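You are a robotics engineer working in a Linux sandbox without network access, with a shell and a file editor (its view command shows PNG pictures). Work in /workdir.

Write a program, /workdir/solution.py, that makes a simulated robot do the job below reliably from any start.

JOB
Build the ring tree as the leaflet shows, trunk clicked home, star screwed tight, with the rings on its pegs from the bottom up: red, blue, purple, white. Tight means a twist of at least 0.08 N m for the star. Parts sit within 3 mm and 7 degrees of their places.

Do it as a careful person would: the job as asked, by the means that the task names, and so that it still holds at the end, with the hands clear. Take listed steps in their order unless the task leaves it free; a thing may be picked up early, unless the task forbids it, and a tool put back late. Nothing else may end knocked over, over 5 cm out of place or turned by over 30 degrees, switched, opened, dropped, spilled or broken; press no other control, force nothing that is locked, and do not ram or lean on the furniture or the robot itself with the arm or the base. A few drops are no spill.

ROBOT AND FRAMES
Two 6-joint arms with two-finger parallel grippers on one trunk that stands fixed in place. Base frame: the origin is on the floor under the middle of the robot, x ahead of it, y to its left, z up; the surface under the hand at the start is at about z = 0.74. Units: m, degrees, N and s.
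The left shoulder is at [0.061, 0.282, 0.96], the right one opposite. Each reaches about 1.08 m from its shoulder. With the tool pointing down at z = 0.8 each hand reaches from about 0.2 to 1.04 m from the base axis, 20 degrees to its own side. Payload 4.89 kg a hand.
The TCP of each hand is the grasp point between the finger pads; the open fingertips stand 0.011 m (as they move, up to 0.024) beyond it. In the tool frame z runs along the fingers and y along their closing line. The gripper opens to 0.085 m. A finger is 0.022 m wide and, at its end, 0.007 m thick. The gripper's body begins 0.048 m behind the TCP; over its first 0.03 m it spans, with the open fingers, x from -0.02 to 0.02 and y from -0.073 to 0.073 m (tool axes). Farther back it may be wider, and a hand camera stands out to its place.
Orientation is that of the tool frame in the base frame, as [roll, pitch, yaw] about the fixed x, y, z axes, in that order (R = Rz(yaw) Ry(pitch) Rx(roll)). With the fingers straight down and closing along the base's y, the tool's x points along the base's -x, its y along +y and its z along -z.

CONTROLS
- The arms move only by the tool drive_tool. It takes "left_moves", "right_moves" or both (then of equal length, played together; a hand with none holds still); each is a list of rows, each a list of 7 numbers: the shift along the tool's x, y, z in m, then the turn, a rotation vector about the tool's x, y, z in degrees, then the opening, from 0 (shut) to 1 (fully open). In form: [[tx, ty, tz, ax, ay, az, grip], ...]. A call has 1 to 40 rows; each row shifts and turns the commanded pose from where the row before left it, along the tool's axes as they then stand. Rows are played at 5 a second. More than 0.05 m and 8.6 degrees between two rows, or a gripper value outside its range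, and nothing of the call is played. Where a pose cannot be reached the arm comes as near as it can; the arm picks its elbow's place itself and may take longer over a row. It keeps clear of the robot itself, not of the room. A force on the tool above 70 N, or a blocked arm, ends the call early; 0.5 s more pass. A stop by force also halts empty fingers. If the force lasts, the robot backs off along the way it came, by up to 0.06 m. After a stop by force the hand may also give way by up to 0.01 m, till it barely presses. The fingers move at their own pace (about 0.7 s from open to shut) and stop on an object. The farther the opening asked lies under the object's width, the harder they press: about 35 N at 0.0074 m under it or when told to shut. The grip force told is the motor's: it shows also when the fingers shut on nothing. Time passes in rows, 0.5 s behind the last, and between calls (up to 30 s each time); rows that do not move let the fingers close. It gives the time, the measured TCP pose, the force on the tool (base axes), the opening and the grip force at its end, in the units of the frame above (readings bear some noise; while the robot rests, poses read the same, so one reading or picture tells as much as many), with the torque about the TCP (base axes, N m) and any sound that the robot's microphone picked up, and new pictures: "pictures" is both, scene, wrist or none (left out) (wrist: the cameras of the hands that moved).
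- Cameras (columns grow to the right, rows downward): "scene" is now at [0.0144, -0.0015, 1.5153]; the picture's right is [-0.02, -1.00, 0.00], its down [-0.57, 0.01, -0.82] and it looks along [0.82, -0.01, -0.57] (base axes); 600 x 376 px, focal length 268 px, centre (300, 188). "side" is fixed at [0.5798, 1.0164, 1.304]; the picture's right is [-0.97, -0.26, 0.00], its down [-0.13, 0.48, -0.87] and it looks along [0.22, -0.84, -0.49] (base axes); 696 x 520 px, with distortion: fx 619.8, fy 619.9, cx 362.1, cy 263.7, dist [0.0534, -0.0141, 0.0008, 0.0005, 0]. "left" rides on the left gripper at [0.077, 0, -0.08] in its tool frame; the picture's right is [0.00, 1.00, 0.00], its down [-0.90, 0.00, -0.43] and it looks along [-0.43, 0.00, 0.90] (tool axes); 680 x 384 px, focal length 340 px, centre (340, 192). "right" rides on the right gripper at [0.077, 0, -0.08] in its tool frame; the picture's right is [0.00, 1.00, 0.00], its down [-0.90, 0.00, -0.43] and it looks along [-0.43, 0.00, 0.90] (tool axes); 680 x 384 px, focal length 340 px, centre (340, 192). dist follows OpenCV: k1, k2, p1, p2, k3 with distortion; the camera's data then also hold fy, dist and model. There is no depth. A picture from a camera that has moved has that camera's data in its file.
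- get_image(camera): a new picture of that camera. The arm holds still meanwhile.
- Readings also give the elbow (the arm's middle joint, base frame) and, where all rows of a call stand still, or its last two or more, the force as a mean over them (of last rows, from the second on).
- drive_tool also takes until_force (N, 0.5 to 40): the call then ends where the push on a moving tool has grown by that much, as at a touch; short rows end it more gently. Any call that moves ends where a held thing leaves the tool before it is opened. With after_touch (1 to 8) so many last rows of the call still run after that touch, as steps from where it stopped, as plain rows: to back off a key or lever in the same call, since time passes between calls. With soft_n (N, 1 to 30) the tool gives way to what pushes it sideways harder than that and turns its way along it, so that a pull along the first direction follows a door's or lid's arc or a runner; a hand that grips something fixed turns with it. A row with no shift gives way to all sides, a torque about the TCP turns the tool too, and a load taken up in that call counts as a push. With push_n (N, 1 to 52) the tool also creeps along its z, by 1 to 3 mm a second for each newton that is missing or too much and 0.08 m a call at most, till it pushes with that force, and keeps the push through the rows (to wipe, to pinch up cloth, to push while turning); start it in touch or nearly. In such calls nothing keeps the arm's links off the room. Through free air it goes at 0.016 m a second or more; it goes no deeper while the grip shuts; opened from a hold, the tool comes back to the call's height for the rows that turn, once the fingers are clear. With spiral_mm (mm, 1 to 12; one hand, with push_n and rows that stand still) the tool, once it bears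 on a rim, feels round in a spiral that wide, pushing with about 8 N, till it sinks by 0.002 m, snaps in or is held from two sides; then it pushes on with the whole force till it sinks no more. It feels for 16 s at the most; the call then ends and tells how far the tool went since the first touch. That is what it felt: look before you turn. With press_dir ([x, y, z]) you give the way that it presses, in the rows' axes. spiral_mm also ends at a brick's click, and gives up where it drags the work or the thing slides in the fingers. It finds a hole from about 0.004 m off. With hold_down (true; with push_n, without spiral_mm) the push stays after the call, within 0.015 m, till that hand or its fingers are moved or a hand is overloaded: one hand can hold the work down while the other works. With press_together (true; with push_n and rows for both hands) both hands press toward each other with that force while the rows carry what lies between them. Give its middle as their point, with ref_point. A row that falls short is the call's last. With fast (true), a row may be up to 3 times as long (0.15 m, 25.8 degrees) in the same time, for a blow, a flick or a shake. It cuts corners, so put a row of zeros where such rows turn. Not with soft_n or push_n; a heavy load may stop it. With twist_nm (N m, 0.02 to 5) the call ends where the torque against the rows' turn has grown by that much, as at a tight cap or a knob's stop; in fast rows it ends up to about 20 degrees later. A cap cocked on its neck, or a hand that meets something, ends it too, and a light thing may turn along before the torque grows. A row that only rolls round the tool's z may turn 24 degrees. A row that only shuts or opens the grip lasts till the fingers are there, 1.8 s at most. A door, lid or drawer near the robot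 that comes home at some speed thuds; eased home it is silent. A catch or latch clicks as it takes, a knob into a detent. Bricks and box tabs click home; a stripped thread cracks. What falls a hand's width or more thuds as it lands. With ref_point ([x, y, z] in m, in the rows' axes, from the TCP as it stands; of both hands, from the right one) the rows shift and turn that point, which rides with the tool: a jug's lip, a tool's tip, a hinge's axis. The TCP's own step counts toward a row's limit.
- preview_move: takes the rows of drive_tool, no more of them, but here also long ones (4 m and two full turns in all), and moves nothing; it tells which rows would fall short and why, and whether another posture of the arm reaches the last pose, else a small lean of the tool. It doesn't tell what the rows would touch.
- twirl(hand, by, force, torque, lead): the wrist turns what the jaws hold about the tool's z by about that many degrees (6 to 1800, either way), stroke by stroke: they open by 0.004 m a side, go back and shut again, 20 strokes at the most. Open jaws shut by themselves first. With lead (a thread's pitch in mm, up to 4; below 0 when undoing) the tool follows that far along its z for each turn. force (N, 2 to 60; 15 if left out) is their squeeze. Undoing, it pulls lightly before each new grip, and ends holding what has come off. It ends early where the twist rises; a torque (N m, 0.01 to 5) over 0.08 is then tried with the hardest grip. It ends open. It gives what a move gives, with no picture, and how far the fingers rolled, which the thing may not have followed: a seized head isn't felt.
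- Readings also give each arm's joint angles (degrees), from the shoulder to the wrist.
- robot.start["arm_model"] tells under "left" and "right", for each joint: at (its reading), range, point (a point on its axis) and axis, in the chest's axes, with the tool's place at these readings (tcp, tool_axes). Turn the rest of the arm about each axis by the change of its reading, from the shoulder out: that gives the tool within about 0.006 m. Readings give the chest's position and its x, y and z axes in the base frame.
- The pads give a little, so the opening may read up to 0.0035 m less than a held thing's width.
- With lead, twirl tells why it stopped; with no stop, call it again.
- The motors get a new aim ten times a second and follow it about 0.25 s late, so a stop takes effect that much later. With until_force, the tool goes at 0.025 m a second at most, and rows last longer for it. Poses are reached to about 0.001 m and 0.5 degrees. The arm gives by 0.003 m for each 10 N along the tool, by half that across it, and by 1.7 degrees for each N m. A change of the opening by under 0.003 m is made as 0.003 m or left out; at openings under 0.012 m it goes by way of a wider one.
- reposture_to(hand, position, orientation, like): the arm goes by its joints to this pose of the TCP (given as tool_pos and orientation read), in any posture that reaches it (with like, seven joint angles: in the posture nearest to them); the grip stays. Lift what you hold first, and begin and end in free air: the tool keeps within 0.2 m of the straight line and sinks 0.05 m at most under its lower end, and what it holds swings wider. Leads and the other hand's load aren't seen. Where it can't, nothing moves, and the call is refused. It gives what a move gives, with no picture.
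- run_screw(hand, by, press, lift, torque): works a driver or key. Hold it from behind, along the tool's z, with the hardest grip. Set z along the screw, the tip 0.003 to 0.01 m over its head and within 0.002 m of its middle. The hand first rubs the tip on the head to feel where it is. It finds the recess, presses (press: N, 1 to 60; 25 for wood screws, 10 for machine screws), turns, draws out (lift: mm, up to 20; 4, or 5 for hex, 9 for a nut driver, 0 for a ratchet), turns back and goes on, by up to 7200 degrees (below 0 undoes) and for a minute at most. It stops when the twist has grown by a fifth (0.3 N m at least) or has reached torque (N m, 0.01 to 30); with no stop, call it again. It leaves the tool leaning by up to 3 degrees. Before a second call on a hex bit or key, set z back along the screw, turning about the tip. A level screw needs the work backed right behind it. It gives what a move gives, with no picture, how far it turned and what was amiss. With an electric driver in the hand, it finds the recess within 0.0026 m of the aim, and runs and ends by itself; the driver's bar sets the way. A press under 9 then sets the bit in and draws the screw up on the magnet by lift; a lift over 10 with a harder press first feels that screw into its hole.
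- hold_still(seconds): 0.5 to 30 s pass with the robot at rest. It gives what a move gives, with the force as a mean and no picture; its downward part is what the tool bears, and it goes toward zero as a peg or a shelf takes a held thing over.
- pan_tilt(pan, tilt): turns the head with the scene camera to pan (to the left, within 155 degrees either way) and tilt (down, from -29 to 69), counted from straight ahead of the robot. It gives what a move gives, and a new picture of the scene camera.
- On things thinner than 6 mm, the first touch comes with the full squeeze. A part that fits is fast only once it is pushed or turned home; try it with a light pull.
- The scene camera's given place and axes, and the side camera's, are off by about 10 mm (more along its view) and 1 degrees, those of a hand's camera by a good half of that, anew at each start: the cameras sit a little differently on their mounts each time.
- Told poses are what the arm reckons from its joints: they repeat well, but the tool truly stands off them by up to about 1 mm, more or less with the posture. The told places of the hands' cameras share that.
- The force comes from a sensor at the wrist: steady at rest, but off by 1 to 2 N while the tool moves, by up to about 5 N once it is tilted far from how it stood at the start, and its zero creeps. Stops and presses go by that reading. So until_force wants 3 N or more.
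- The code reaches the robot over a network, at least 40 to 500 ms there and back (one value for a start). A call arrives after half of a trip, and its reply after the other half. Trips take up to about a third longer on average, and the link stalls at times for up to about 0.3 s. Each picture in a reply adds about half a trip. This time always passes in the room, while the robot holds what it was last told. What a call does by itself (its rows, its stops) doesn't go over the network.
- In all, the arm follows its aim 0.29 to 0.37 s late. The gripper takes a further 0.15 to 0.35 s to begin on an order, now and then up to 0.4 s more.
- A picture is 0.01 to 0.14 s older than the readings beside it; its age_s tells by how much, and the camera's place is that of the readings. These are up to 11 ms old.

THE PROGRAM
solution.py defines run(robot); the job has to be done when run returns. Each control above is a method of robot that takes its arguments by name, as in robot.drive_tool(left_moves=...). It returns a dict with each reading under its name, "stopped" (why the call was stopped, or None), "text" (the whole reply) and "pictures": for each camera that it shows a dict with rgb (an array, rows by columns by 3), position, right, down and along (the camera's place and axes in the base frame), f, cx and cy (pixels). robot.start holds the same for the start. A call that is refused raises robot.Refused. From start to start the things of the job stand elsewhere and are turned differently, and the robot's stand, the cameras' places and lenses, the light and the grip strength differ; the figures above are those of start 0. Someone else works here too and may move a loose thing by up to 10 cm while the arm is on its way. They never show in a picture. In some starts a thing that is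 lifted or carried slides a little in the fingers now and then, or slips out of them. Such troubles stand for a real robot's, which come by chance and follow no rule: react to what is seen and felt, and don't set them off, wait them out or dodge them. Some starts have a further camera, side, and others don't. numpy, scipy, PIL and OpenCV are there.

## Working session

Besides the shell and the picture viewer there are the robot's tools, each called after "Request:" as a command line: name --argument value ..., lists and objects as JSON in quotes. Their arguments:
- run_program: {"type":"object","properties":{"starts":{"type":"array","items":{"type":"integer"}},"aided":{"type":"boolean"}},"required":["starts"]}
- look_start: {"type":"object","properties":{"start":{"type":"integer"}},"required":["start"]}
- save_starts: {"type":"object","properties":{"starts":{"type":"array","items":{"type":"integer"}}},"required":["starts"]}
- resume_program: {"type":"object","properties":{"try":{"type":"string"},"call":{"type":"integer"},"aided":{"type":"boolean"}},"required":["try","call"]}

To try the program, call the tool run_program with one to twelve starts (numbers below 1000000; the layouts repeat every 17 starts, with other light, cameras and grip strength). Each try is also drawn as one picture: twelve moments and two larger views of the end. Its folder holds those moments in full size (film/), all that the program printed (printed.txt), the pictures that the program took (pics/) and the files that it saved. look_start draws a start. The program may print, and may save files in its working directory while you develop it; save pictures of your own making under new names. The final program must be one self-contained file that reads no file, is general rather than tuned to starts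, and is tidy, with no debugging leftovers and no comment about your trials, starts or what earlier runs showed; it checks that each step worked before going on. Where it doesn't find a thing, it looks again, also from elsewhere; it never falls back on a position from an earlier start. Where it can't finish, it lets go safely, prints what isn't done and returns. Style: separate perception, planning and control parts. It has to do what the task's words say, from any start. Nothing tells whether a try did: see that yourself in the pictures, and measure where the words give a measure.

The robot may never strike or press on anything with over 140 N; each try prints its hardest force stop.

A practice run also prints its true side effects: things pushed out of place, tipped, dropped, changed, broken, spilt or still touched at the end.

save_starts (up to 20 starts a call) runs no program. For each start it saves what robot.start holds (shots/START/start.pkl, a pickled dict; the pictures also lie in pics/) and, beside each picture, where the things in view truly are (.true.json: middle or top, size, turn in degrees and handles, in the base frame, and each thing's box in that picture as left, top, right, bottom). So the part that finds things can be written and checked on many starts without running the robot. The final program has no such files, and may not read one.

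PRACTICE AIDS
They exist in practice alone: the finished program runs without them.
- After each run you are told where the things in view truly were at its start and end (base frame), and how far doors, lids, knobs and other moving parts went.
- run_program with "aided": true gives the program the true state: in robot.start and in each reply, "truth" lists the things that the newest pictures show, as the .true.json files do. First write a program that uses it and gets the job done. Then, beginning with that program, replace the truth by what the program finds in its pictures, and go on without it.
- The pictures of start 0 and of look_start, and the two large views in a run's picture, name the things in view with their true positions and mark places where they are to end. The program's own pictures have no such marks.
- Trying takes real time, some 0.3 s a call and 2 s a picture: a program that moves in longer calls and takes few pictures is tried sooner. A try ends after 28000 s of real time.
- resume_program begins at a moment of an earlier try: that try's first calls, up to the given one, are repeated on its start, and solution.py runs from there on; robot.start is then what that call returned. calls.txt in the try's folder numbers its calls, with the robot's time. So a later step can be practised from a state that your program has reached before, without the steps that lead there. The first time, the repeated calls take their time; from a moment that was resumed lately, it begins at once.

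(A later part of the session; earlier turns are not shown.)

```bash
cd /workdir && cat src/p3_planning.py
```

```text
# ======================================================================================
# 3. Planning
# ======================================================================================

# ---- the arms

SIDES = {"left": 1, "right": -1}
UPPER_ARM, FOREARM, WRIST_OFFSET, WRIST_DROP, HAND_LENGTH = 0.425, 0.392, 0.134, 0.1, 0.242
JOINTS_LOW = np.array([-100, -60, 16, -55, 22, -168])
JOINTS_HIGH = np.array([100, 100, 155, 262, 158, 168])
LINK_RADII = np.array([0.06, 0.06, 0.048, 0.045, 0.045, 0.042])


def arm_origin(side):
    return np.array([0.06, 0.42 * SIDES[side], 0.96])


def arm_at(side, joints):
    """The tool's pose for these joint angles, and the two ends of each link."""
    sign = SIDES[side]
    swing, shoulder, elbow, pitch, yaw, roll = np.radians(joints)
    ahead = np.array([math.cos(swing), -sign * math.sin(swing), 0])
    inward = sign * np.array([ahead[1], -ahead[0], 0])
    slope = shoulder + elbow - pitch
    drop = math.cos(slope) * ahead - math.sin(slope) * UP
    fingers = (-math.sin(slope) * ahead - math.cos(slope) * UP) * math.sin(yaw) + inward * math.cos(yaw)
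    x_axis = -drop * math.cos(roll) + sign * np.cross(fingers, drop) * math.sin(roll)
    origin = arm_origin(side)
    at_elbow = origin + UPPER_ARM * (math.sin(shoulder) * ahead + math.cos(shoulder) * UP)
    wrist_1 = at_elbow + FOREARM * (math.sin(shoulder + elbow) * ahead + math.cos(shoulder + elbow) * UP)
    wrist_2 = wrist_1 + WRIST_OFFSET * inward
    wrist_3 = wrist_2 + WRIST_DROP * drop
    links = [(origin + 0.138 * inward, at_elbow + 0.138 * inward), (at_elbow + 0.16 * inward, at_elbow - 0.02 * inward),
             (at_elbow, wrist_1), (wrist_1 - 0.03 * inward, wrist_2), (wrist_2 - 0.03 * drop, wrist_3),
             (wrist_3 - 0.03 * fingers, wrist_3 + 0.11 * fingers)]
    tool = make_pose(wrist_3 + HAND_LENGTH * fingers, np.c_[x_axis, np.cross(fingers, x_axis), fingers])
    return tool, np.array(links)


def joints_for(side, tool, leeway=0.0):
    """The joint angles that bring the tool there, or None. Leeway lets them come nearer to their limits."""
    sign, fingers = SIDES[side], tool[:3, 2]
    reach = tool[:3, 3] - HAND_LENGTH * fingers - arm_origin(side)
    heading = math.atan2(reach[1], reach[0]) + sign * math.asin(min(1.0, WRIST_OFFSET / math.hypot(*reach[:2])))
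    ahead = np.array([math.cos(heading), math.sin(heading), 0])
    slope = math.atan2(-fingers @ ahead, -fingers[2])
    drop = math.cos(slope) * ahead - math.sin(slope) * UP
    out, up = (reach - WRIST_DROP * drop) @ ahead, reach[2] - WRIST_DROP * drop[2]
    cosine = (out ** 2 + up ** 2 - UPPER_ARM ** 2 - FOREARM ** 2) / (2 * UPPER_ARM * FOREARM)
    if abs(cosine) > 1:
        return None
    elbow = math.acos(cosine)
    shoulder = math.atan2(out, up) - math.atan2(FOREARM * math.sin(elbow), UPPER_ARM + FOREARM * cosine)
    yaw = math.acos(min(1.0, max(-1.0, sign * (fingers[0] * ahead[1] - fingers[1] * ahead[0]))))
    roll = math.atan2(-sign * tool[:3, 1] @ drop, -tool[:3, 0] @ drop)
    joints = np.degrees([-sign * heading, shoulder, elbow, shoulder + elbow - slope, yaw, roll])
    return joints if np.all((joints > JOINTS_LOW - leeway) & (joints < JOINTS_HIGH + leeway)) else None


def strain(joints):
    """A cost for postures near a stretched elbow, a straight wrist or the end of the roll."""
    return float(ramp(joints[2], 40, 16) + ramp(abs(joints[4] - 90), 40, 68) + ramp(abs(joints[5]), 130, 168)
                 + abs(joints[5]) / 600)


def between(start, end, share):
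    """A pose on the straight line from start to end."""
    swing = Rotation.from_matrix(start[:3, :3].T @ end[:3, :3]).as_rotvec()
    return make_pose(start[:3, 3] + share * (end[:3, 3] - start[:3, 3]),
                     start[:3, :3] @ Rotation.from_rotvec(share * swing).as_matrix())


# ---- clearance

TIGHT, ROOMY, AMPLE = 0.003, 0.012, 0.03
LEEWAY = 6.0
FINGER_BOXES = 4


@cache
def hand_boxes(opening):
    """Middles, half sizes and corners of the boxes that make up the hand."""
    boxes = np.array(finger_boxes(opening) + BODY_BOXES)
    corners = np.concatenate([list(itertools.product(*box.T)) for box in boxes])
    return boxes.mean(axis=1), (boxes[:, 1] - boxes[:, 0]) / 2, corners


def gap_to_hand(points, opening, first_box=0):
    """The least distance from points in the tool frame to the hand."""
    middles, halves, corners = hand_boxes(round(opening, 3))
    points = points[np.all((points > corners.min(axis=0) - AMPLE) & (points < corners.max(axis=0) + AMPLE), axis=1)]
    outside = np.maximum(np.abs(points[:, None] - middles[first_box:]) - halves[first_box:], 0)
    return math.sqrt(np.einsum("ijk,ijk->ij", outside, outside).min(initial=AMPLE ** 2))


def gap_to_links(points, radii, links, link_radii):
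    along = links[:, 1] - links[:, 0]
    offsets = points[:, None] - links[:, 0]
    shares = np.clip(np.einsum("ijk,jk->ij", offsets, along) / np.sum(along ** 2, axis=1), 0, 1)
    gaps = np.linalg.norm(offsets - shares[..., None] * along, axis=2) - link_radii - np.reshape(radii, (-1, 1))
    return gaps.min(initial=AMPLE)


class Space:
    """The room that one arm has, among the parts, the table, the leaflet and the other arm."""

    def __init__(self, side, points, leaflet, other_joints=None, floor=TABLE_Z):
        self.side, self.floor = side, floor
        self.to_leaflet = inverse(leaflet @ turn("y", LEAFLET_LEAN))
        self.points = np.concatenate([points, np.zeros((1, 3))])
        self.index = cKDTree(self.points)
        self.coarse = thinned(self.points, 0.012)
        self.other, self.other_radii = np.zeros((0, 3)), np.zeros(0)
        if other_joints is not None:
            links, radii = self._with_hand(*arm_at(other_side(side), other_joints))
            shares = np.linspace(0, 1, 9)[:, None, None]
            self.other = (links[:, 0] + shares * (links[:, 1] - links[:, 0])).reshape(-1, 3)
            self.other_radii = np.tile(radii, len(shares)) + 0.015

    @staticmethod
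    def _with_hand(tool, links):
        hand = apply(tool, [(0.02, 0, -0.09), (0, 0, -0.05)])
        return np.concatenate([links, hand[None]]), np.r_[LINK_RADII, 0.085]

    def _gap_to_room(self, points, radii=0.0):
        """The gap to the walls and to the leaflet, which leans back behind the parts."""
        local = apply(self.to_leaflet, points)
        leaflet = np.maximum(-local[:, 0], np.abs(local[:, 1]) - LEAFLET_WIDTH / 2 - 0.025) - 0.004
        return np.min(np.minimum(leaflet, np.minimum(points[:, 1] - ROOM_Y[0], ROOM_Y[1] - points[:, 1])) - radii)

    def gap(self, joints, opening, load=None, low=False):
        """The least gap round the arm, the hand and its load (points in the tool frame), up to AMPLE.

        With low, the fingers may come down to the table.
        """
        tool, links = arm_at(self.side, joints)
        corners = apply(tool, hand_boxes(round(opening, 3))[2])
        ends, radii = links[2:].reshape(-1, 3), np.repeat(LINK_RADII[2:], 2)
        near = self.points[self.index.query_ball_point(apply(tool, (0.02, 0, -0.05)), 0.15)]
        gaps = [gap_to_hand(apply(inverse(tool), near), opening),
                gap_to_links(self.coarse, 0.006, links[2:], LINK_RADII[2:]),
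                gap_to_links(self.other, self.other_radii, *self._with_hand(tool, links)),
                self._gap_to_room(corners), self._gap_to_room(ends, radii),
                np.min(ends[:, 2] - radii) - self.floor - 0.01,
                corners[8 * FINGER_BOXES:, 2].min() - self.floor - 0.003,
                AMPLE if low and corners[:, 2].min() > self.floor + 0.0005 else corners[:, 2].min() - self.floor]
        if load is not None:
            points = apply(tool, load)
            gaps += [self.index.query(points, distance_upper_bound=AMPLE + 0.002)[0].min() - 0.002,
                     points[:, 2].min() - self.floor, self._gap_to_room(points),
                     np.min(np.linalg.norm(points[::8, None] - self.other, axis=2) - self.other_radii, initial=AMPLE),
                     gap_to_links(points, 0.0, links[:5], LINK_RADII[:5])]
        return float(min(gaps))

    def gap_at(self, tool, opening, load=None, leeway=0.0):
        joints = joints_for(self.side, tool, leeway)
        return -1.0 if joints is None else self.gap(joints, opening, load)

    def gap_along(self, start, end, opening, leeway=0.0, least=TIGHT):
        """The narrowest gap on a straight line, or the first under the least; negative if the arm can't follow."""
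        narrowest, previous = AMPLE, None
        for share in np.linspace(0, 1, 2 + int(distance(start, end) / 0.012)):
            joints = joints_for(self.side, between(start, end, share), leeway)
            if joints is None or (previous is not None and np.abs(joints - previous).max() > 30):
                return -1.0
            narrowest, previous = min(narrowest, self.gap(joints, opening, low=True)), joints
            if narrowest < least:
                break
        return narrowest

    def way_out(self, tool, opening, leeway=0.0, least=TIGHT):
        """A free pose in a straight line up or back from the tool's, and the gap on the way; or None."""
        for direction in (UP, UP - tool[:3, 2], -tool[:3, 2]):
            end = shift(*(0.07 * unit(direction))) @ tool
            if self.gap_at(end, opening, leeway=leeway) >= ROOMY:
                gap = self.gap_along(tool, end, opening, leeway, least)
                if gap >= least:
                    return end, gap
        return None

    # ---- routes through free air

    def _travel(self, a, b):
        """About how far the fastest point of the hand goes between two postures."""
        return float(np.linalg.norm(np.radians(a - b) * (0.8, 0.8, 0.5, 0.3, 0.3, 0.15)))

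    def _passable(self, a, b, opening, load, needed):
        count = 2 + int(self._travel(a, b) / 0.015)
        shares = sorted(np.arange(1, count) / count, key=lambda share: abs(share - 0.5))
        return all(self.gap(a + share * (b - a), opening, load) >= needed for share in shares[::3] + shares)

    def _waypoints(self, start, goal, tries):
        """Postures to route by: over and short of both ends, then scattered ones between them."""
        ends = [arm_at(self.side, joints)[0] for joints in (start, goal)]
        ends.append(arm_at(self.side, (start + goal) / 2)[0])
        inward = [unit((arm_origin(self.side) - tool[:3, 3]) * (1, 1, 0)) for tool in ends]
        moves = [(0.05, 0), (0.12, 0.02), (0.2, 0.05), (0.3, 0.08), (0.03, 0.1), (0.15, 0.18), (0.3, 0.22)]
        poses = [shift(*(up * UP + back * toward)) @ tool for tool, toward in zip(ends, inward) for up, back in moves]
        nodes = [joints for joints in (joints_for(self.side, pose) for pose in poses) if joints is not None]
        scatter = np.random.default_rng(tries)
        for _ in range(tries):
            joints = start + scatter.random(6) * (goal - start) + scatter.normal((0, -15, 0, 0, 0, 0), 18)
            nodes.append(np.clip(joints, JOINTS_LOW, JOINTS_HIGH))
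        return nodes

    def route(self, start, goal, opening, load=None):
        """The postures to pass, in straight lines of the joints, from start to goal; or None."""
        at_ends = min(self.gap(start, opening, load), self.gap(goal, opening, load))
        needed = min(0.02, 0.8 * at_ends, at_ends - 0.001)
        for tries in (0, 60):
            nodes = [start, goal] + [joints for joints in self._waypoints(start, goal, tries)
                                     if self.gap(joints, opening, load) >= 0.02]
            queue, came_from = [(0.0, 0.0, 0, 0)], {}
            while queue and 1 not in came_from:
                _, cost, node, parent = heapq.heappop(queue)
                if node in came_from or not self._passable(nodes[parent], nodes[node], opening, load, needed):
                    continue
                came_from[node] = parent
                for following in set(range(len(nodes))) - set(came_from):
                    further = cost + self._travel(nodes[node], nodes[following]) + 0.05
                    heapq.heappush(queue, (further + self._travel(nodes[following], goal), further, following, node))
            if 1 in came_from:
                path = [1]
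                while path[-1] != 0:
                    path.append(came_from[path[-1]])
                return [nodes[node] for node in reversed(path)]
        return None


def other_side(side):
    return "right" if side == "left" else "left"


def viewpoints(space, mount, target, reach, slants, azimuths, load=None):
    """Tool poses from which the camera sees the target from that far, slanted from the vertical; easiest first."""
    options = []
    for slant, azimuth, roll in itertools.product(slants, azimuths, (0, 180)):
        camera = shift(*target) @ aim(azimuth, slant, roll) @ turn("z", 90) @ shift(z=-reach)
        tool = camera @ inverse(mount)
        joints = joints_for(space.side, tool)
        if joints is not None and space.gap(joints, FULL_OPENING, load) >= AMPLE - 1e-6:
            options.append((strain(joints) + abs(180 - lean(tool)) / 90 + 0.1 * slants.index(slant), tool))
    return [tool for _, tool in sorted(options, key=lambda option: option[0])]
```

```bash
cd /workdir && cat src/p4_grasps.py
```

```text
# ---- grasps

@dataclass(eq=False)
class Grasp:
    pose: np.ndarray
    width: float
    cost: float
    opening: float


def pinch(width, bottom, top, tilt, roll=0, cost=0.0, frame=np.eye(4)):
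    """A grasp on a frame's z axis between two heights, with the tool tilted toward its x."""
    tool, tip = aim(0, tilt, roll), fingertip(width)
    pad = apply(tool, [(x, 0, tip - back) for x in np.linspace(-PAD_HALF_WIDTH, PAD_HALF_WIDTH, 12)
                       for back in np.linspace(0, PAD_LENGTH, 20)])
    height = bottom - pad[:, 2].min()
    pose = frame @ shift(-pad[pad[:, 2] + height <= top, 0].mean(), 0, height) @ tool
    return Grasp(pose, width, cost + abs(tilt) / 60 + roll / 900, min(FULL_OPENING, width + 0.018))


def centred(tool, nominal):
    """The tool's pose in a part's frame, once the pads have drawn the part to their middle."""
    miss = inverse(nominal) @ tool
    return nominal @ shift(miss[0, 3], 0, miss[2, 3]) @ turn("y", math.degrees(math.asin(miss[0, 2])))


def bough_grasps(kind):
    """Across the plate, or else by a peg to draw a far bough nearer."""
    options = [pinch(0.03, 0.002, PLATE_HEIGHT, tilt, roll, offset / 0.07, shift(-offset))
               for offset in (0, 0.012, 0.025, 0.04, 0.055) if offset < BOUGH_LENGTHS[kind] / 2 - 0.02
               for tilt, roll in ((0, 0), (15, 0), (28, 0), (40, 0), (0, 180), (20, 180), (40, 180))]
    for grasp in options:
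        from_lens = np.linalg.norm(apply(inverse(grasp.pose @ NOMINAL_MOUNT), shape_of(kind).skin), axis=1).min()
        grasp.cost += 0.8 * ramp(from_lens, 0.045, 0.02)
    return options + [pinch(0.0164, 0.0115, 0.019, 40, roll, 4 + abs(swing) / 40, shift(x) @ turn("z", 90 + swing))
                      for x in peg_offsets(kind) for swing in (0, -20, 20, -40, 40) for roll in (0, 180)]


def trunk_grasps():
    """Across the trunk, with the tool square to it or pointing toward its foot."""
    return [pinch(0.014, 0.002, 0.014, tilt, roll, abs(along - 0.09) / 0.1 - tilt / 36 + 1 - roll / 450,
                  inverse(lying("trunk")) @ shift(along - TRUNK_LENGTH / 2) @ turn("z", 180))
            for along in (0.09, 0.115, 0.14, 0.17, 0.195) for tilt in (0, 22, 45) for roll in (0, 180)]


def star_grasps():
    """By its sides, to turn it round or stand it up; and by its faces, from above, to screw it on."""
    sideways = [pinch(0.031, 0.002, 0.016, tilt, roll, 0.5, inverse(lying("star")) @ shift(-0.012) @ turn("z", 180))
                for tilt in (48, 38, 25, 0, -25, -45) for roll in (0, 180)]
    return [replace(grasp, opening=0.066) for grasp in sideways] + [pinch(0.0088, 0.031, 0.06, 0)]


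@cache
def grasps_of(kind):
    """The ways to hold a part, with the tool's pose in the part's frame; the easiest first."""
    if kind == "base":
        options = [pinch(0.048, 0.023, SOCKET_TOP, tilt, roll) for tilt in (0, 20, 35, 48) for roll in (0, 180)]
    elif kind == "bead":
        options = [pinch(0.032, 0.006, BEAD_HEIGHT, tilt, roll) for tilt in (0, 22, 40, 47) for roll in (0, 180)]
    elif kind == "ring":
        options = [pinch(0.0232, 0.002, 0.0095, tilt, roll) for tilt in (0, 15, 28, 42) for roll in (0, 180)]
    else:
        options = {"trunk": trunk_grasps, "star": star_grasps}.get(kind, lambda: bough_grasps(kind))()
    skin = shape_of(kind).skin
    return sorted((grasp for grasp in options
                   if gap_to_hand(apply(inverse(grasp.pose), skin), grasp.opening, FINGER_BOXES) > 0.005),
                  key=lambda grasp: grasp.cost)


# ---- the leaflet's steps

HOVER, STAGING = 0.012, 0.05


@dataclass(eq=False)
class Seat:
    """Where a part is to go: onto a host, which it first meets at the height entry, or onto the table."""
    kind: str
    place: np.ndarray
    entry: float = 0.0
    host: Part = None

    @property
    def pose(self):
        return self.place if self.host is None else self.host.pose @ self.place

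    @property
    def screws(self):
        return self.kind == "star" and self.host is not None

    @property
    def turns(self):
        return symmetries("ring" if self.screws else self.kind)

    @property
    def grasps(self):
        return [grasp for grasp in grasps_of(self.kind) if not self.screws or lean(grasp.pose) > 179]


@dataclass(frozen=True)
class Step:
    """A part to go on the base, on the trunk at a level, or on a bough's peg (level 0 or 1)."""
    kind: str
    host: str
    level: int = 0
    colour: str = ""

    @property
    def name(self):
        return f"{self.colour} {self.kind}".strip()

    def __str__(self):
        return f"{self.name} on the {self.host}"

    def seat(self, tree):
        host = next(part for part in tree if part.kind == self.host)
        if self.kind == "trunk":
            return Seat(self.kind, shift(z=SOCKET_FLOOR), SOCKET_TOP - SOCKET_FLOOR, host)
        if self.kind == "ring":
            peg = shift(peg_offsets(self.host)[self.level], 0, PLATE_HEIGHT)
            return Seat(self.kind, peg, PEG_TOP - PLATE_HEIGHT, host)
        if self.kind == "star":
            return Seat(self.kind, shift(z=TRUNK_LENGTH + THREAD_LENGTH), STUD_LENGTH - THREAD_LENGTH, host)
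        height = SOCKET_TOP - SOCKET_FLOOR + self.level * (BEAD_HEIGHT + PLATE_HEIGHT)
        height += BEAD_HEIGHT * (self.kind in BOUGH_LENGTHS)
        return Seat(self.kind, shift(z=height) @ turn("z", 90 * self.level), TRUNK_LENGTH + STUD_LENGTH - height, host)


def leaflet_steps():
    yield Step("trunk", "base")
    for level, bough in enumerate(BOUGH_LENGTHS):
        yield Step("bead", "trunk", level)
        yield Step(bough, "trunk", level)
        yield from (Step("ring", bough, peg, RING_COLOURS[level]) for peg in range(len(peg_offsets(bough))))
    yield Step("star", "trunk")


STEPS = list(leaflet_steps())
KIT = Counter(["base", *(step.kind for step in STEPS)])


# ---- moving a part to a seat

@dataclass(eq=False)
class Plan:
    """A hand takes a part, turned by twin, from the approach pose on, and puts it on its seat, turned by turned."""
    part: Part
    seat: Seat
    cost: float
    side: str
    grasp: Grasp
    twin: np.ndarray
    approach: np.ndarray
    turned: np.ndarray


def crowding(gap):
    return 1.5 * float(ramp(gap, 0.008, TIGHT))


def best_option(options, rate):
    """The cheapest of (cost, option), once rate has added its cost to each; rate gives None for a bad one."""
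    best = None
    for cost, option in sorted(options, key=lambda entry: entry[0]):
        if best and best[0] <= cost:
            break
        rated = rate(option)
        if rated and (best is None or cost + rated[0] < best[0]):
            best = (cost + rated[0], option, *rated[1:])
    return best


def cheapest(plans):
    return min((plan for plan in plans if plan), key=lambda plan: plan.cost, default=None)


def plan_pick(space, part, grasp):
    """The best way to close this grasp on a part: (cost, its twin turn, the pose to approach from), or None."""
    options = []
    for twin in symmetries(part.kind, flipped=True):
        tool = part.pose @ twin @ grasp.pose
        joints = joints_for(space.side, tool) if tool[2, 2] < -0.3 and abs(tool[2, 1]) < 0.15 else None
        if joints is not None:
            options.append((strain(joints), twin))

    def rate(twin):
        way = space.way_out(part.pose @ twin @ grasp.pose, grasp.opening)
        return way and (crowding(way[1]), way[0])

    return best_option(options, rate)


def plan_place(space, seat, grasp):
    """The best way to lower a part held with this grasp onto its seat: (cost, its turn there), or None."""
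    options = []
    for turned in seat.turns:
        tool = seat.pose @ turned @ grasp.pose
        ends = [joints_for(space.side, raised(tool, height)) for height in (0, seat.entry + STAGING)]
        if tool[2, 2] < 0.05 and all(joints is not None for joints in ends):
            options.append((max(map(strain, ends)), turned))

    def rate(turned):
        tool = seat.pose @ turned @ grasp.pose
        gap = space.gap_along(tool, raised(tool, seat.entry + STAGING), grasp.opening)
        return gap >= TIGHT and space.way_out(tool, grasp.opening) and (crowding(gap),)

    return best_option(options, rate)


def parked(side):
    return joints_for(side, shift(0.38, 0.40 if side == "left" else -0.34, 1.10) @ aim(0, 0))


@dataclass(eq=False)
class Scene:
    """The tree so far, the loose parts, the leaflet, the area that the parts were laid out on, and failed holds."""
    tree: list
    loose: list
    leaflet: np.ndarray
    area: ConvexHull
    failures: Counter = field(default_factory=Counter)

    def space(self, side, without=None, seat=None, other_joints=None):
        """The room for an arm, leaving out a part that it holds and what lies right under its seat."""
        points = np.concatenate([part.skin for part in self.tree + self.loose if part is not without] + [np.zeros((0, 3))])
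        if seat is not None and seat.host is not None:
            local = apply(inverse(seat.pose), points)
            points = points[(local[:, 2] > 0.001) | (np.linalg.norm(local[:, :2], axis=1) > 0.035)]
        return Space(side, points, self.leaflet, parked(other_side(side)) if other_joints is None else other_joints)

    def changed(self, part, pose):
        """This scene with a part moved, and the part as it then is."""
        moved = replace(part, pose=pose)
        tree, loose = ([moved if other is part else other for other in parts] for parts in (self.tree, self.loose))
        return replace(self, tree=tree, loose=loose), moved

    def after(self, step, part):
        """This scene once a step is done with that part."""
        return replace(self, tree=[*self.tree, Part(step.kind, step.seat(self.tree).pose)],
                       loose=[other for other in self.loose if other is not part])

    def has(self, step):
        """Whether the part of a step is on the tree."""
        return any(part.kind == step.host for part in self.tree) and any(
            part.kind == step.kind and distance(part.pose, step.seat(self.tree).pose) < 0.015 for part in self.tree)

    def wanted(self):
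        """How many parts of each kind aren't on the tree yet."""
        return KIT - Counter(part.kind for part in self.tree)

    def name_rings(self):
        colours = Counter(RING_COLOURS * 2) - Counter(part.colour for part in self.tree)
        name_colours([part for part in self.loose if part.kind == "ring"], list(colours.elements()))

    def parts_for(self, step):
        """The loose parts that would do for a step, nearest to the tree first."""
        return sorted((part for part in self.loose if (part.kind, part.colour) == (step.kind, step.colour)),
                      key=lambda part: distance(part.pose, self.tree[0].pose))

    def holds(self, grasps):
        """Each grasp with each hand, as (cost, (side, grasp)); it costs more the oftener it has failed."""
        return [(grasp.cost + 0.15 * self.failures[side, grasp] ** 3, (side, grasp)) for grasp in grasps for side in SIDES]

    def picker(self, part):
        space = cache(lambda side: self.space(side, part))
        return cache(lambda side, grasp: plan_pick(space(side), part, grasp))

    def placer(self, part, seat):
        space = cache(lambda side: self.space(side, part, seat))
        return cache(lambda side, grasp: plan_place(space(side), seat, grasp))

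    def direct(self, part, seat, pick=None, place=None):
        """The best plan that takes a part to its seat in one go, or None."""
        pick, place = pick or self.picker(part), place or self.placer(part, seat)

        def rate(hold):
            return pick(*hold) and place(*hold) and (pick(*hold)[0] + place(*hold)[0],)

        best = best_option(self.holds(seat.grasps), rate)
        return best and Plan(part, seat, best[0], *best[1], *pick(*best[1])[1:], place(*best[1])[1])

    def spots(self, footprint):
        """The points of a grid at which a footprint lies within the area."""
        low, high, edges = self.area.min_bound, self.area.max_bound, self.area.equations
        spots = np.mgrid[low[0]:high[0]:0.015, low[1]:high[1]:0.015].reshape(2, -1).T
        return spots[((spots[:, None] + footprint) @ edges[:, :2].T + edges[:, 2]).max(axis=(1, 2)) < 0.005]

    def free_places(self, part, rest, tree):
        """Poses in which a part would rest on a free spot of the table, clear of that tree too; the handiest first."""
        others = cKDTree(np.concatenate([other.skin[:, :2] for other in tree + self.tree + self.loose if other is not part]))
        options = []
        for yaw in range(0, 360 // len(symmetries(part.kind)) if lean(rest) < 1 else 360, 30):
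            footprint = thinned(apply(turn("z", yaw) @ rest, part.shape.skin) * (1, 1, 0), 0.015)[:, :2]
            spots = self.spots(footprint)
            gaps = np.minimum(others.query(spots[:, None] + footprint, distance_upper_bound=0.05)[0].min(axis=1), 0.05)
            costs = (np.abs(spots[:, 0] - 0.7) + 0.3 * np.linalg.norm(spots - part.middle[:2], axis=1) - 4 * gaps
                     + 0.2 * ramp(np.linalg.norm(spots - tree[0].middle[:2], axis=1), 0.25, 0.1))
            options += [(costs[k], yaw, spots[k]) for k in np.flatnonzero(gaps > 0.022)]
        tried = []
        for _, yaw, spot in sorted(options, key=lambda option: option[0]):
            if all(yaw != other_yaw or np.linalg.norm(spot - other) > 0.05 for other_yaw, other in tried):
                tried.append((yaw, spot))
                yield on_table(*spot, yaw) @ rest

    def relay(self, part, seat, later=None, stages=1):
        """The best plan that puts a part down where it can be taken on to its seat in the later scene; or None."""
        later = later or self
        pick, place, plans = self.picker(part), later.placer(part, seat), []
        if not (any(pick(*hold) for _, hold in self.holds(grasps_of(part.kind)))
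                and any(place(*hold) for _, hold in self.holds(seat.grasps))):
            return None
        rest = np.eye(4) if seat.screws and stages == 1 else lying(part.kind)
        for pose in itertools.islice(self.free_places(part, rest, later.tree), 80):
            plan = self.direct(part, Seat(part.kind, pose), pick)
            scene, moved = later.changed(part, pose)
            onward = plan and (scene.direct(moved, seat, place=place) if stages == 1 else scene.relay(moved, seat))
            if onward:
                plans.append(replace(plan, cost=plan.cost + onward.cost + 1))
            if len(plans) * stages >= 5:
                break
        return cheapest(plans)

    def plan(self, step):
        """The next move toward a step: one that does it, or one that lays its part ready; or None."""
        seat, parts = step.seat(self.tree), self.parts_for(step)
        plans = [self.direct(part, seat) for part in parts]
        easy = [plan for plan in plans if plan and plan.cost < cheapest(plans).cost + 0.8]
        if easy and easy[0].cost < 3.5:
            return easy[0]
        return (cheapest([*plans, *(self.relay(part, seat) for part in parts[:2])])
                or cheapest(self.relay(part, seat, stages=2) for part in parts[:1]))

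    # ---- looking ahead

    def in_the_way(self, site):
        """The loose parts that lie where the base would stand."""
        return [part for part in self.loose if np.linalg.norm(part.skin[:, :2] - site[:2, 3], axis=1).min() < 0.083]

    def within_reach(self, part):
        pick = self.picker(part)
        return any(pick(*hold) and pick(*hold)[0] < 1.5 for _, hold in self.holds(grasps_of(part.kind)))

    def timely_move(self, site):
        """A plan for a part that the tree, growing on that site, would put out of reach; or None."""
        scene, covered = self.changed(self.tree[0], site)[0], self.in_the_way(site)
        for step in STEPS:
            parts = scene.parts_for(step)
            part = next((part for part in parts if part not in covered and scene.within_reach(part)), None)
            if parts and not part:
                part, seat = parts[0], step.seat(scene.tree)
                plan = self.relay(part, seat, scene) or self.relay(part, seat, scene, stages=2)
                if plan:
                    return plan
            scene = scene.after(step, part)
        return None

    def hardship(self, site):
        """How awkward the seats of a tree on that site would be to reach; infinite if one can't be."""
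        covered = self.in_the_way(site)
        scenes = [replace(self, tree=[Part("base", site)], loose=[part for part in self.loose if part not in covered])]
        for step in STEPS[:-1]:
            scenes.append(scenes[-1].after(step, next(iter(scenes[-1].parts_for(step)), None)))
        total = 0.0
        for step, scene in zip(STEPS[::-1], scenes[::-1]):
            seat = step.seat(scene.tree)
            place = scene.placer(next(iter(scene.parts_for(step)), None), seat)
            best = best_option(self.holds(seat.grasps), lambda hold: place(*hold))
            if best is None:
                return math.inf
            total += best[0]
        return total

    def site(self):
        """The base's pose for building, its x along the longest bough: where it is, or else near by; or None."""
        base = self.tree[0].pose
        sites = [shift(*(spot - base[:2, 3])) @ base for spot in self.spots(0.07 * circle(12))]
        sites = [site for site in sites if any(
            joints_for(side, raised(site, 0.415) @ aim(bearing(site[:3, 3] - arm_origin(side)) - bearing(site[:3, 0]), 0))
            is not None for side in SIDES)]
        sites.sort(key=lambda site: distance(site, base) + 0.08 * len(self.in_the_way(site)))
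        for site in [base, *sites[:40:2]]:
            hardship, site = min(((self.hardship(option), option) for option in (site, site @ turn("z", 90))),
                                 key=lambda entry: entry[0])
            if hardship < math.inf:
                return site
        return None
```

```bash
cd /workdir && cat src/p5_control.py src/p7_job.py
```

```text
# ======================================================================================
# 4. Control
# ======================================================================================

class Trouble(Exception):
    """A step didn't work out."""


class Hand:
    """Moves one arm, and keeps track of where it was told to be."""

    MOST_ROWS = 40

    def __init__(self, robot, side):
        self.robot, self.side = robot, side
        self.reply = robot.start
        self.mount = NOMINAL_MOUNT
        self.reading_error = np.zeros(3)
        self.pose = self.measured_pose
        self.opening = self.width
        self.sounds = []

    @property
    def measured_pose(self):
        rotation = Rotation.from_euler("xyz", self.reply[self.side + "_orientation"], degrees=True)
        return make_pose(self.reply[self.side + "_tool_pos"] - self.reading_error, rotation.as_matrix())

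    @property
    def height(self):
        return self.measured_pose[2, 3]

    @property
    def width(self):
        return self.reply[self.side + "_width"]

    @property
    def force(self):
        return np.array(self.reply[self.side + "_ft_force"])

    @property
    def torque(self):
        return np.array(self.reply[self.side + "_ft_torque"])

    @property
    def joints(self):
        return np.delete(self.reply[self.side + "_joint angles"], 2)

    def play(self, poses, **options):
        """Drives the tool through the poses, one to a row; tells why it was stopped, if it was."""
        for first in range(0, len(poses), self.MOST_ROWS):
            rows, pose = [], self.pose
            for following in poses[first:first + self.MOST_ROWS]:
                step, pose = inverse(pose) @ following, following
                swing = Rotation.from_matrix(step[:3, :3]).as_rotvec(degrees=True)
                rows.append([*map(float, step[:3, 3]), *map(float, swing), min(1.0, self.opening / FULL_OPENING)])
            try:
                self.reply = self.robot.drive_tool(**{self.side + "_moves": rows}, **options)
            except self.robot.Refused as refusal:
                raise Trouble(f"a move of the {self.side} hand was refused: {refusal}") from refusal
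            stopped, self.pose = self.reply["stopped"], pose
            self.sounds += str(self.reply.get("heard") or "").replace(",", " ").split()
            if distance(pose, self.measured_pose) > 0.025 and "push_n" not in options:
                stopped = stopped or "the arm fell short"
            if stopped or "push_n" in options or "soft_n" in options:
                self.pose = self.measured_pose
            if stopped:
                return stopped
        return None

    @staticmethod
    def _eased(pose_at, stride):
        """Poses along a curve that start and end gently, with no row longer than the stride."""
        for count in itertools.count(3):
            poses = [pose_at(share * share * (3 - 2 * share)) for share in np.linspace(0, 1, count + 1)]
            if all(distance(a, b) < stride and angle_between(a, b) < 8 for a, b in zip(poses, poses[1:])):
                return poses[1:]

    def _sweep(self, poses):
        stopped = self.play(poses + poses[-1:])
        if stopped:
            raise Trouble(f"a move of the {self.side} hand was stopped: {stopped}")
        if distance(self.pose, self.measured_pose) > 0.002:
            self.pose = self.measured_pose

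    def travel(self, postures, stride):
        """Passes through the postures in free air."""
        poses = []
        for a, b in zip(postures, postures[1:]):
            poses += self._eased(lambda share: arm_at(self.side, a + share * (b - a))[0], stride)
        self._sweep(poses)

    def slide(self, goal, stride=0.02):
        """Goes in a straight line through free air."""
        self._sweep(self._eased(lambda share: between(self.pose, goal, share), stride))

    def feel(self, goal, force, crawl=0.0, stride=0.01, **options):
        """Goes in a straight line, the last stretch at a crawl; tells whether it met that much force."""
        length = max(distance(self.pose, goal), angle_between(self.pose, goal) / 400, 1e-4)
        crawl = min(crawl, length)
        marks = np.r_[np.linspace(0, length - crawl, 1 + math.ceil((length - crawl) / stride))[1:],
                      np.linspace(length - crawl, length, 1 + math.ceil(crawl / 0.0012))[1:]]
        return bool(self.play([between(self.pose, goal, mark / length) for mark in marks], until_force=force, **options))

    def press(self, force, seconds, **options):
        """Pushes straight down with that force."""
        down = [float(value) for value in -self.pose[2, :3]]
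        self.play([self.pose] * round(5 * seconds), push_n=force, press_dir=down, **options)

    def spin(self, centre, degrees, stride, **options):
        """Turns the tool clockwise round a vertical axis; tells why it was stopped, if it was."""
        angles = np.linspace(0, degrees, 1 + math.ceil(abs(degrees) / stride))[1:]
        return self.play([shift(*centre) @ turn("z", -angle) @ shift(*-centre) @ self.pose for angle in angles], **options)

    def roll_to(self, angle):
        """How far the tool, pointing down, turns clockwise till the wrist stands that far past its middle."""
        return angle + SIDES[self.side] * self.joints[5]

    def grip(self, opening):
        self.opening = max(0.0, opening)
        self.play([self.pose] * 2)

    def look(self):
        """Takes a picture. The camera's place tells the tool's pose more steadily than the readings do."""
        view = View(self.robot.get_image(camera=self.side)["pictures"][self.side], self.width, self.mount)
        self.reading_error = self.reply[self.side + "_tool_pos"] - view.tool[:3, 3]
        self.pose = view.tool
        return view


# ======================================================================================
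# 6. The job
# ======================================================================================

class Job:
    """Works through the leaflet, and gets back on track after trouble."""

    MOST_TRIES = 12

    def __init__(self, robot):
        self.bench = Bench(robot)
        self.scene = self.bench.scene
        self.done = set()

    def build(self):
        self.bench.first_survey()
        self.persist(self.prepare)
        for _ in range(3):
            for step in STEPS:
                if step not in self.done:
                    self.persist(self.advance, step)
                    self.done.add(step)
                    self.scene.failures.clear()
            self.persist(self.inspect)
            if len(self.done) == len(STEPS):
                return
        raise Trouble("parts don't stay on the tree")

    def persist(self, action, *arguments):
        """Repeats an action till it tells that it is done, and looks things over anew after each trouble."""
        unsure, reason = False, "it took too many moves"
        for _ in range(self.MOST_TRIES):
            try:
                if unsure:
                    self.bench.free_hands()
                    self.bench.survey()
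                unsure = False
                if action(*arguments):
                    return
            except Trouble as trouble:
                unsure, reason = not isinstance(trouble, Moved), str(trouble)
        raise Trouble(reason)

    def prepare(self):
        """Makes one move toward having the base and all parts where the hands can work; tells when they are."""
        base, site = self.scene.tree[0], self.scene.site()
        if site is None:
            raise Trouble("there is no place to build the tree")
        plan = self.scene.timely_move(site)
        if plan is None and distance(site, base.pose) < 0.001:
            base.pose = site
            return True
        plan = plan or self.scene.direct(base, Seat("base", site))
        if plan is None:
            raise Trouble("the base can't be brought within reach")
        self.bench.carry_out(plan)
        return False

    def advance(self, step):
        """Makes one move toward a step; tells when it is done."""
        if not self.scene.has(step):
            plan = self.scene.plan(step)
            if plan is None:
                raise Trouble(f"no {step.name} was found within reach")
            self.bench.carry_out(plan)
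            if plan.seat.host is None:
                return False
        if step.kind == "trunk":
            self.bench.click_trunk()
        if step.kind == "star":
            self.bench.tighten_star()
        return True

    def inspect(self):
        """Looks whether the rings and the star are still on the tree, and takes back the steps of any that aren't."""
        bench, tree = self.bench, self.scene.tree
        side = min(SIDES, key=lambda side: np.linalg.norm(tree[0].middle - arm_origin(side)))
        views = list(itertools.islice(bench.views_round(side, tree[1].middle, 0.34), 3))
        if views:
            bench.look_at_tree(views)
        lost = [part for part in tree if part.kind in ("ring", "star") and not bench.view_showing(part, side, views)]
        if lost:
            self.scene.tree = [part for part in tree if part not in lost]
            self.done = {step for step in self.done if self.scene.has(step)}
            bench.survey()
        return True


def run(robot):
    job = Job(robot)
    try:
        job.build()
        print("The ring tree is built, its trunk clicked home and its star tight.")
    except Trouble as trouble:
        print(f"Stopped because {trouble}. Not done:", "; ".join(str(step) for step in STEPS if step not in job.done))
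    finally:
        job.bench.withdraw()
```

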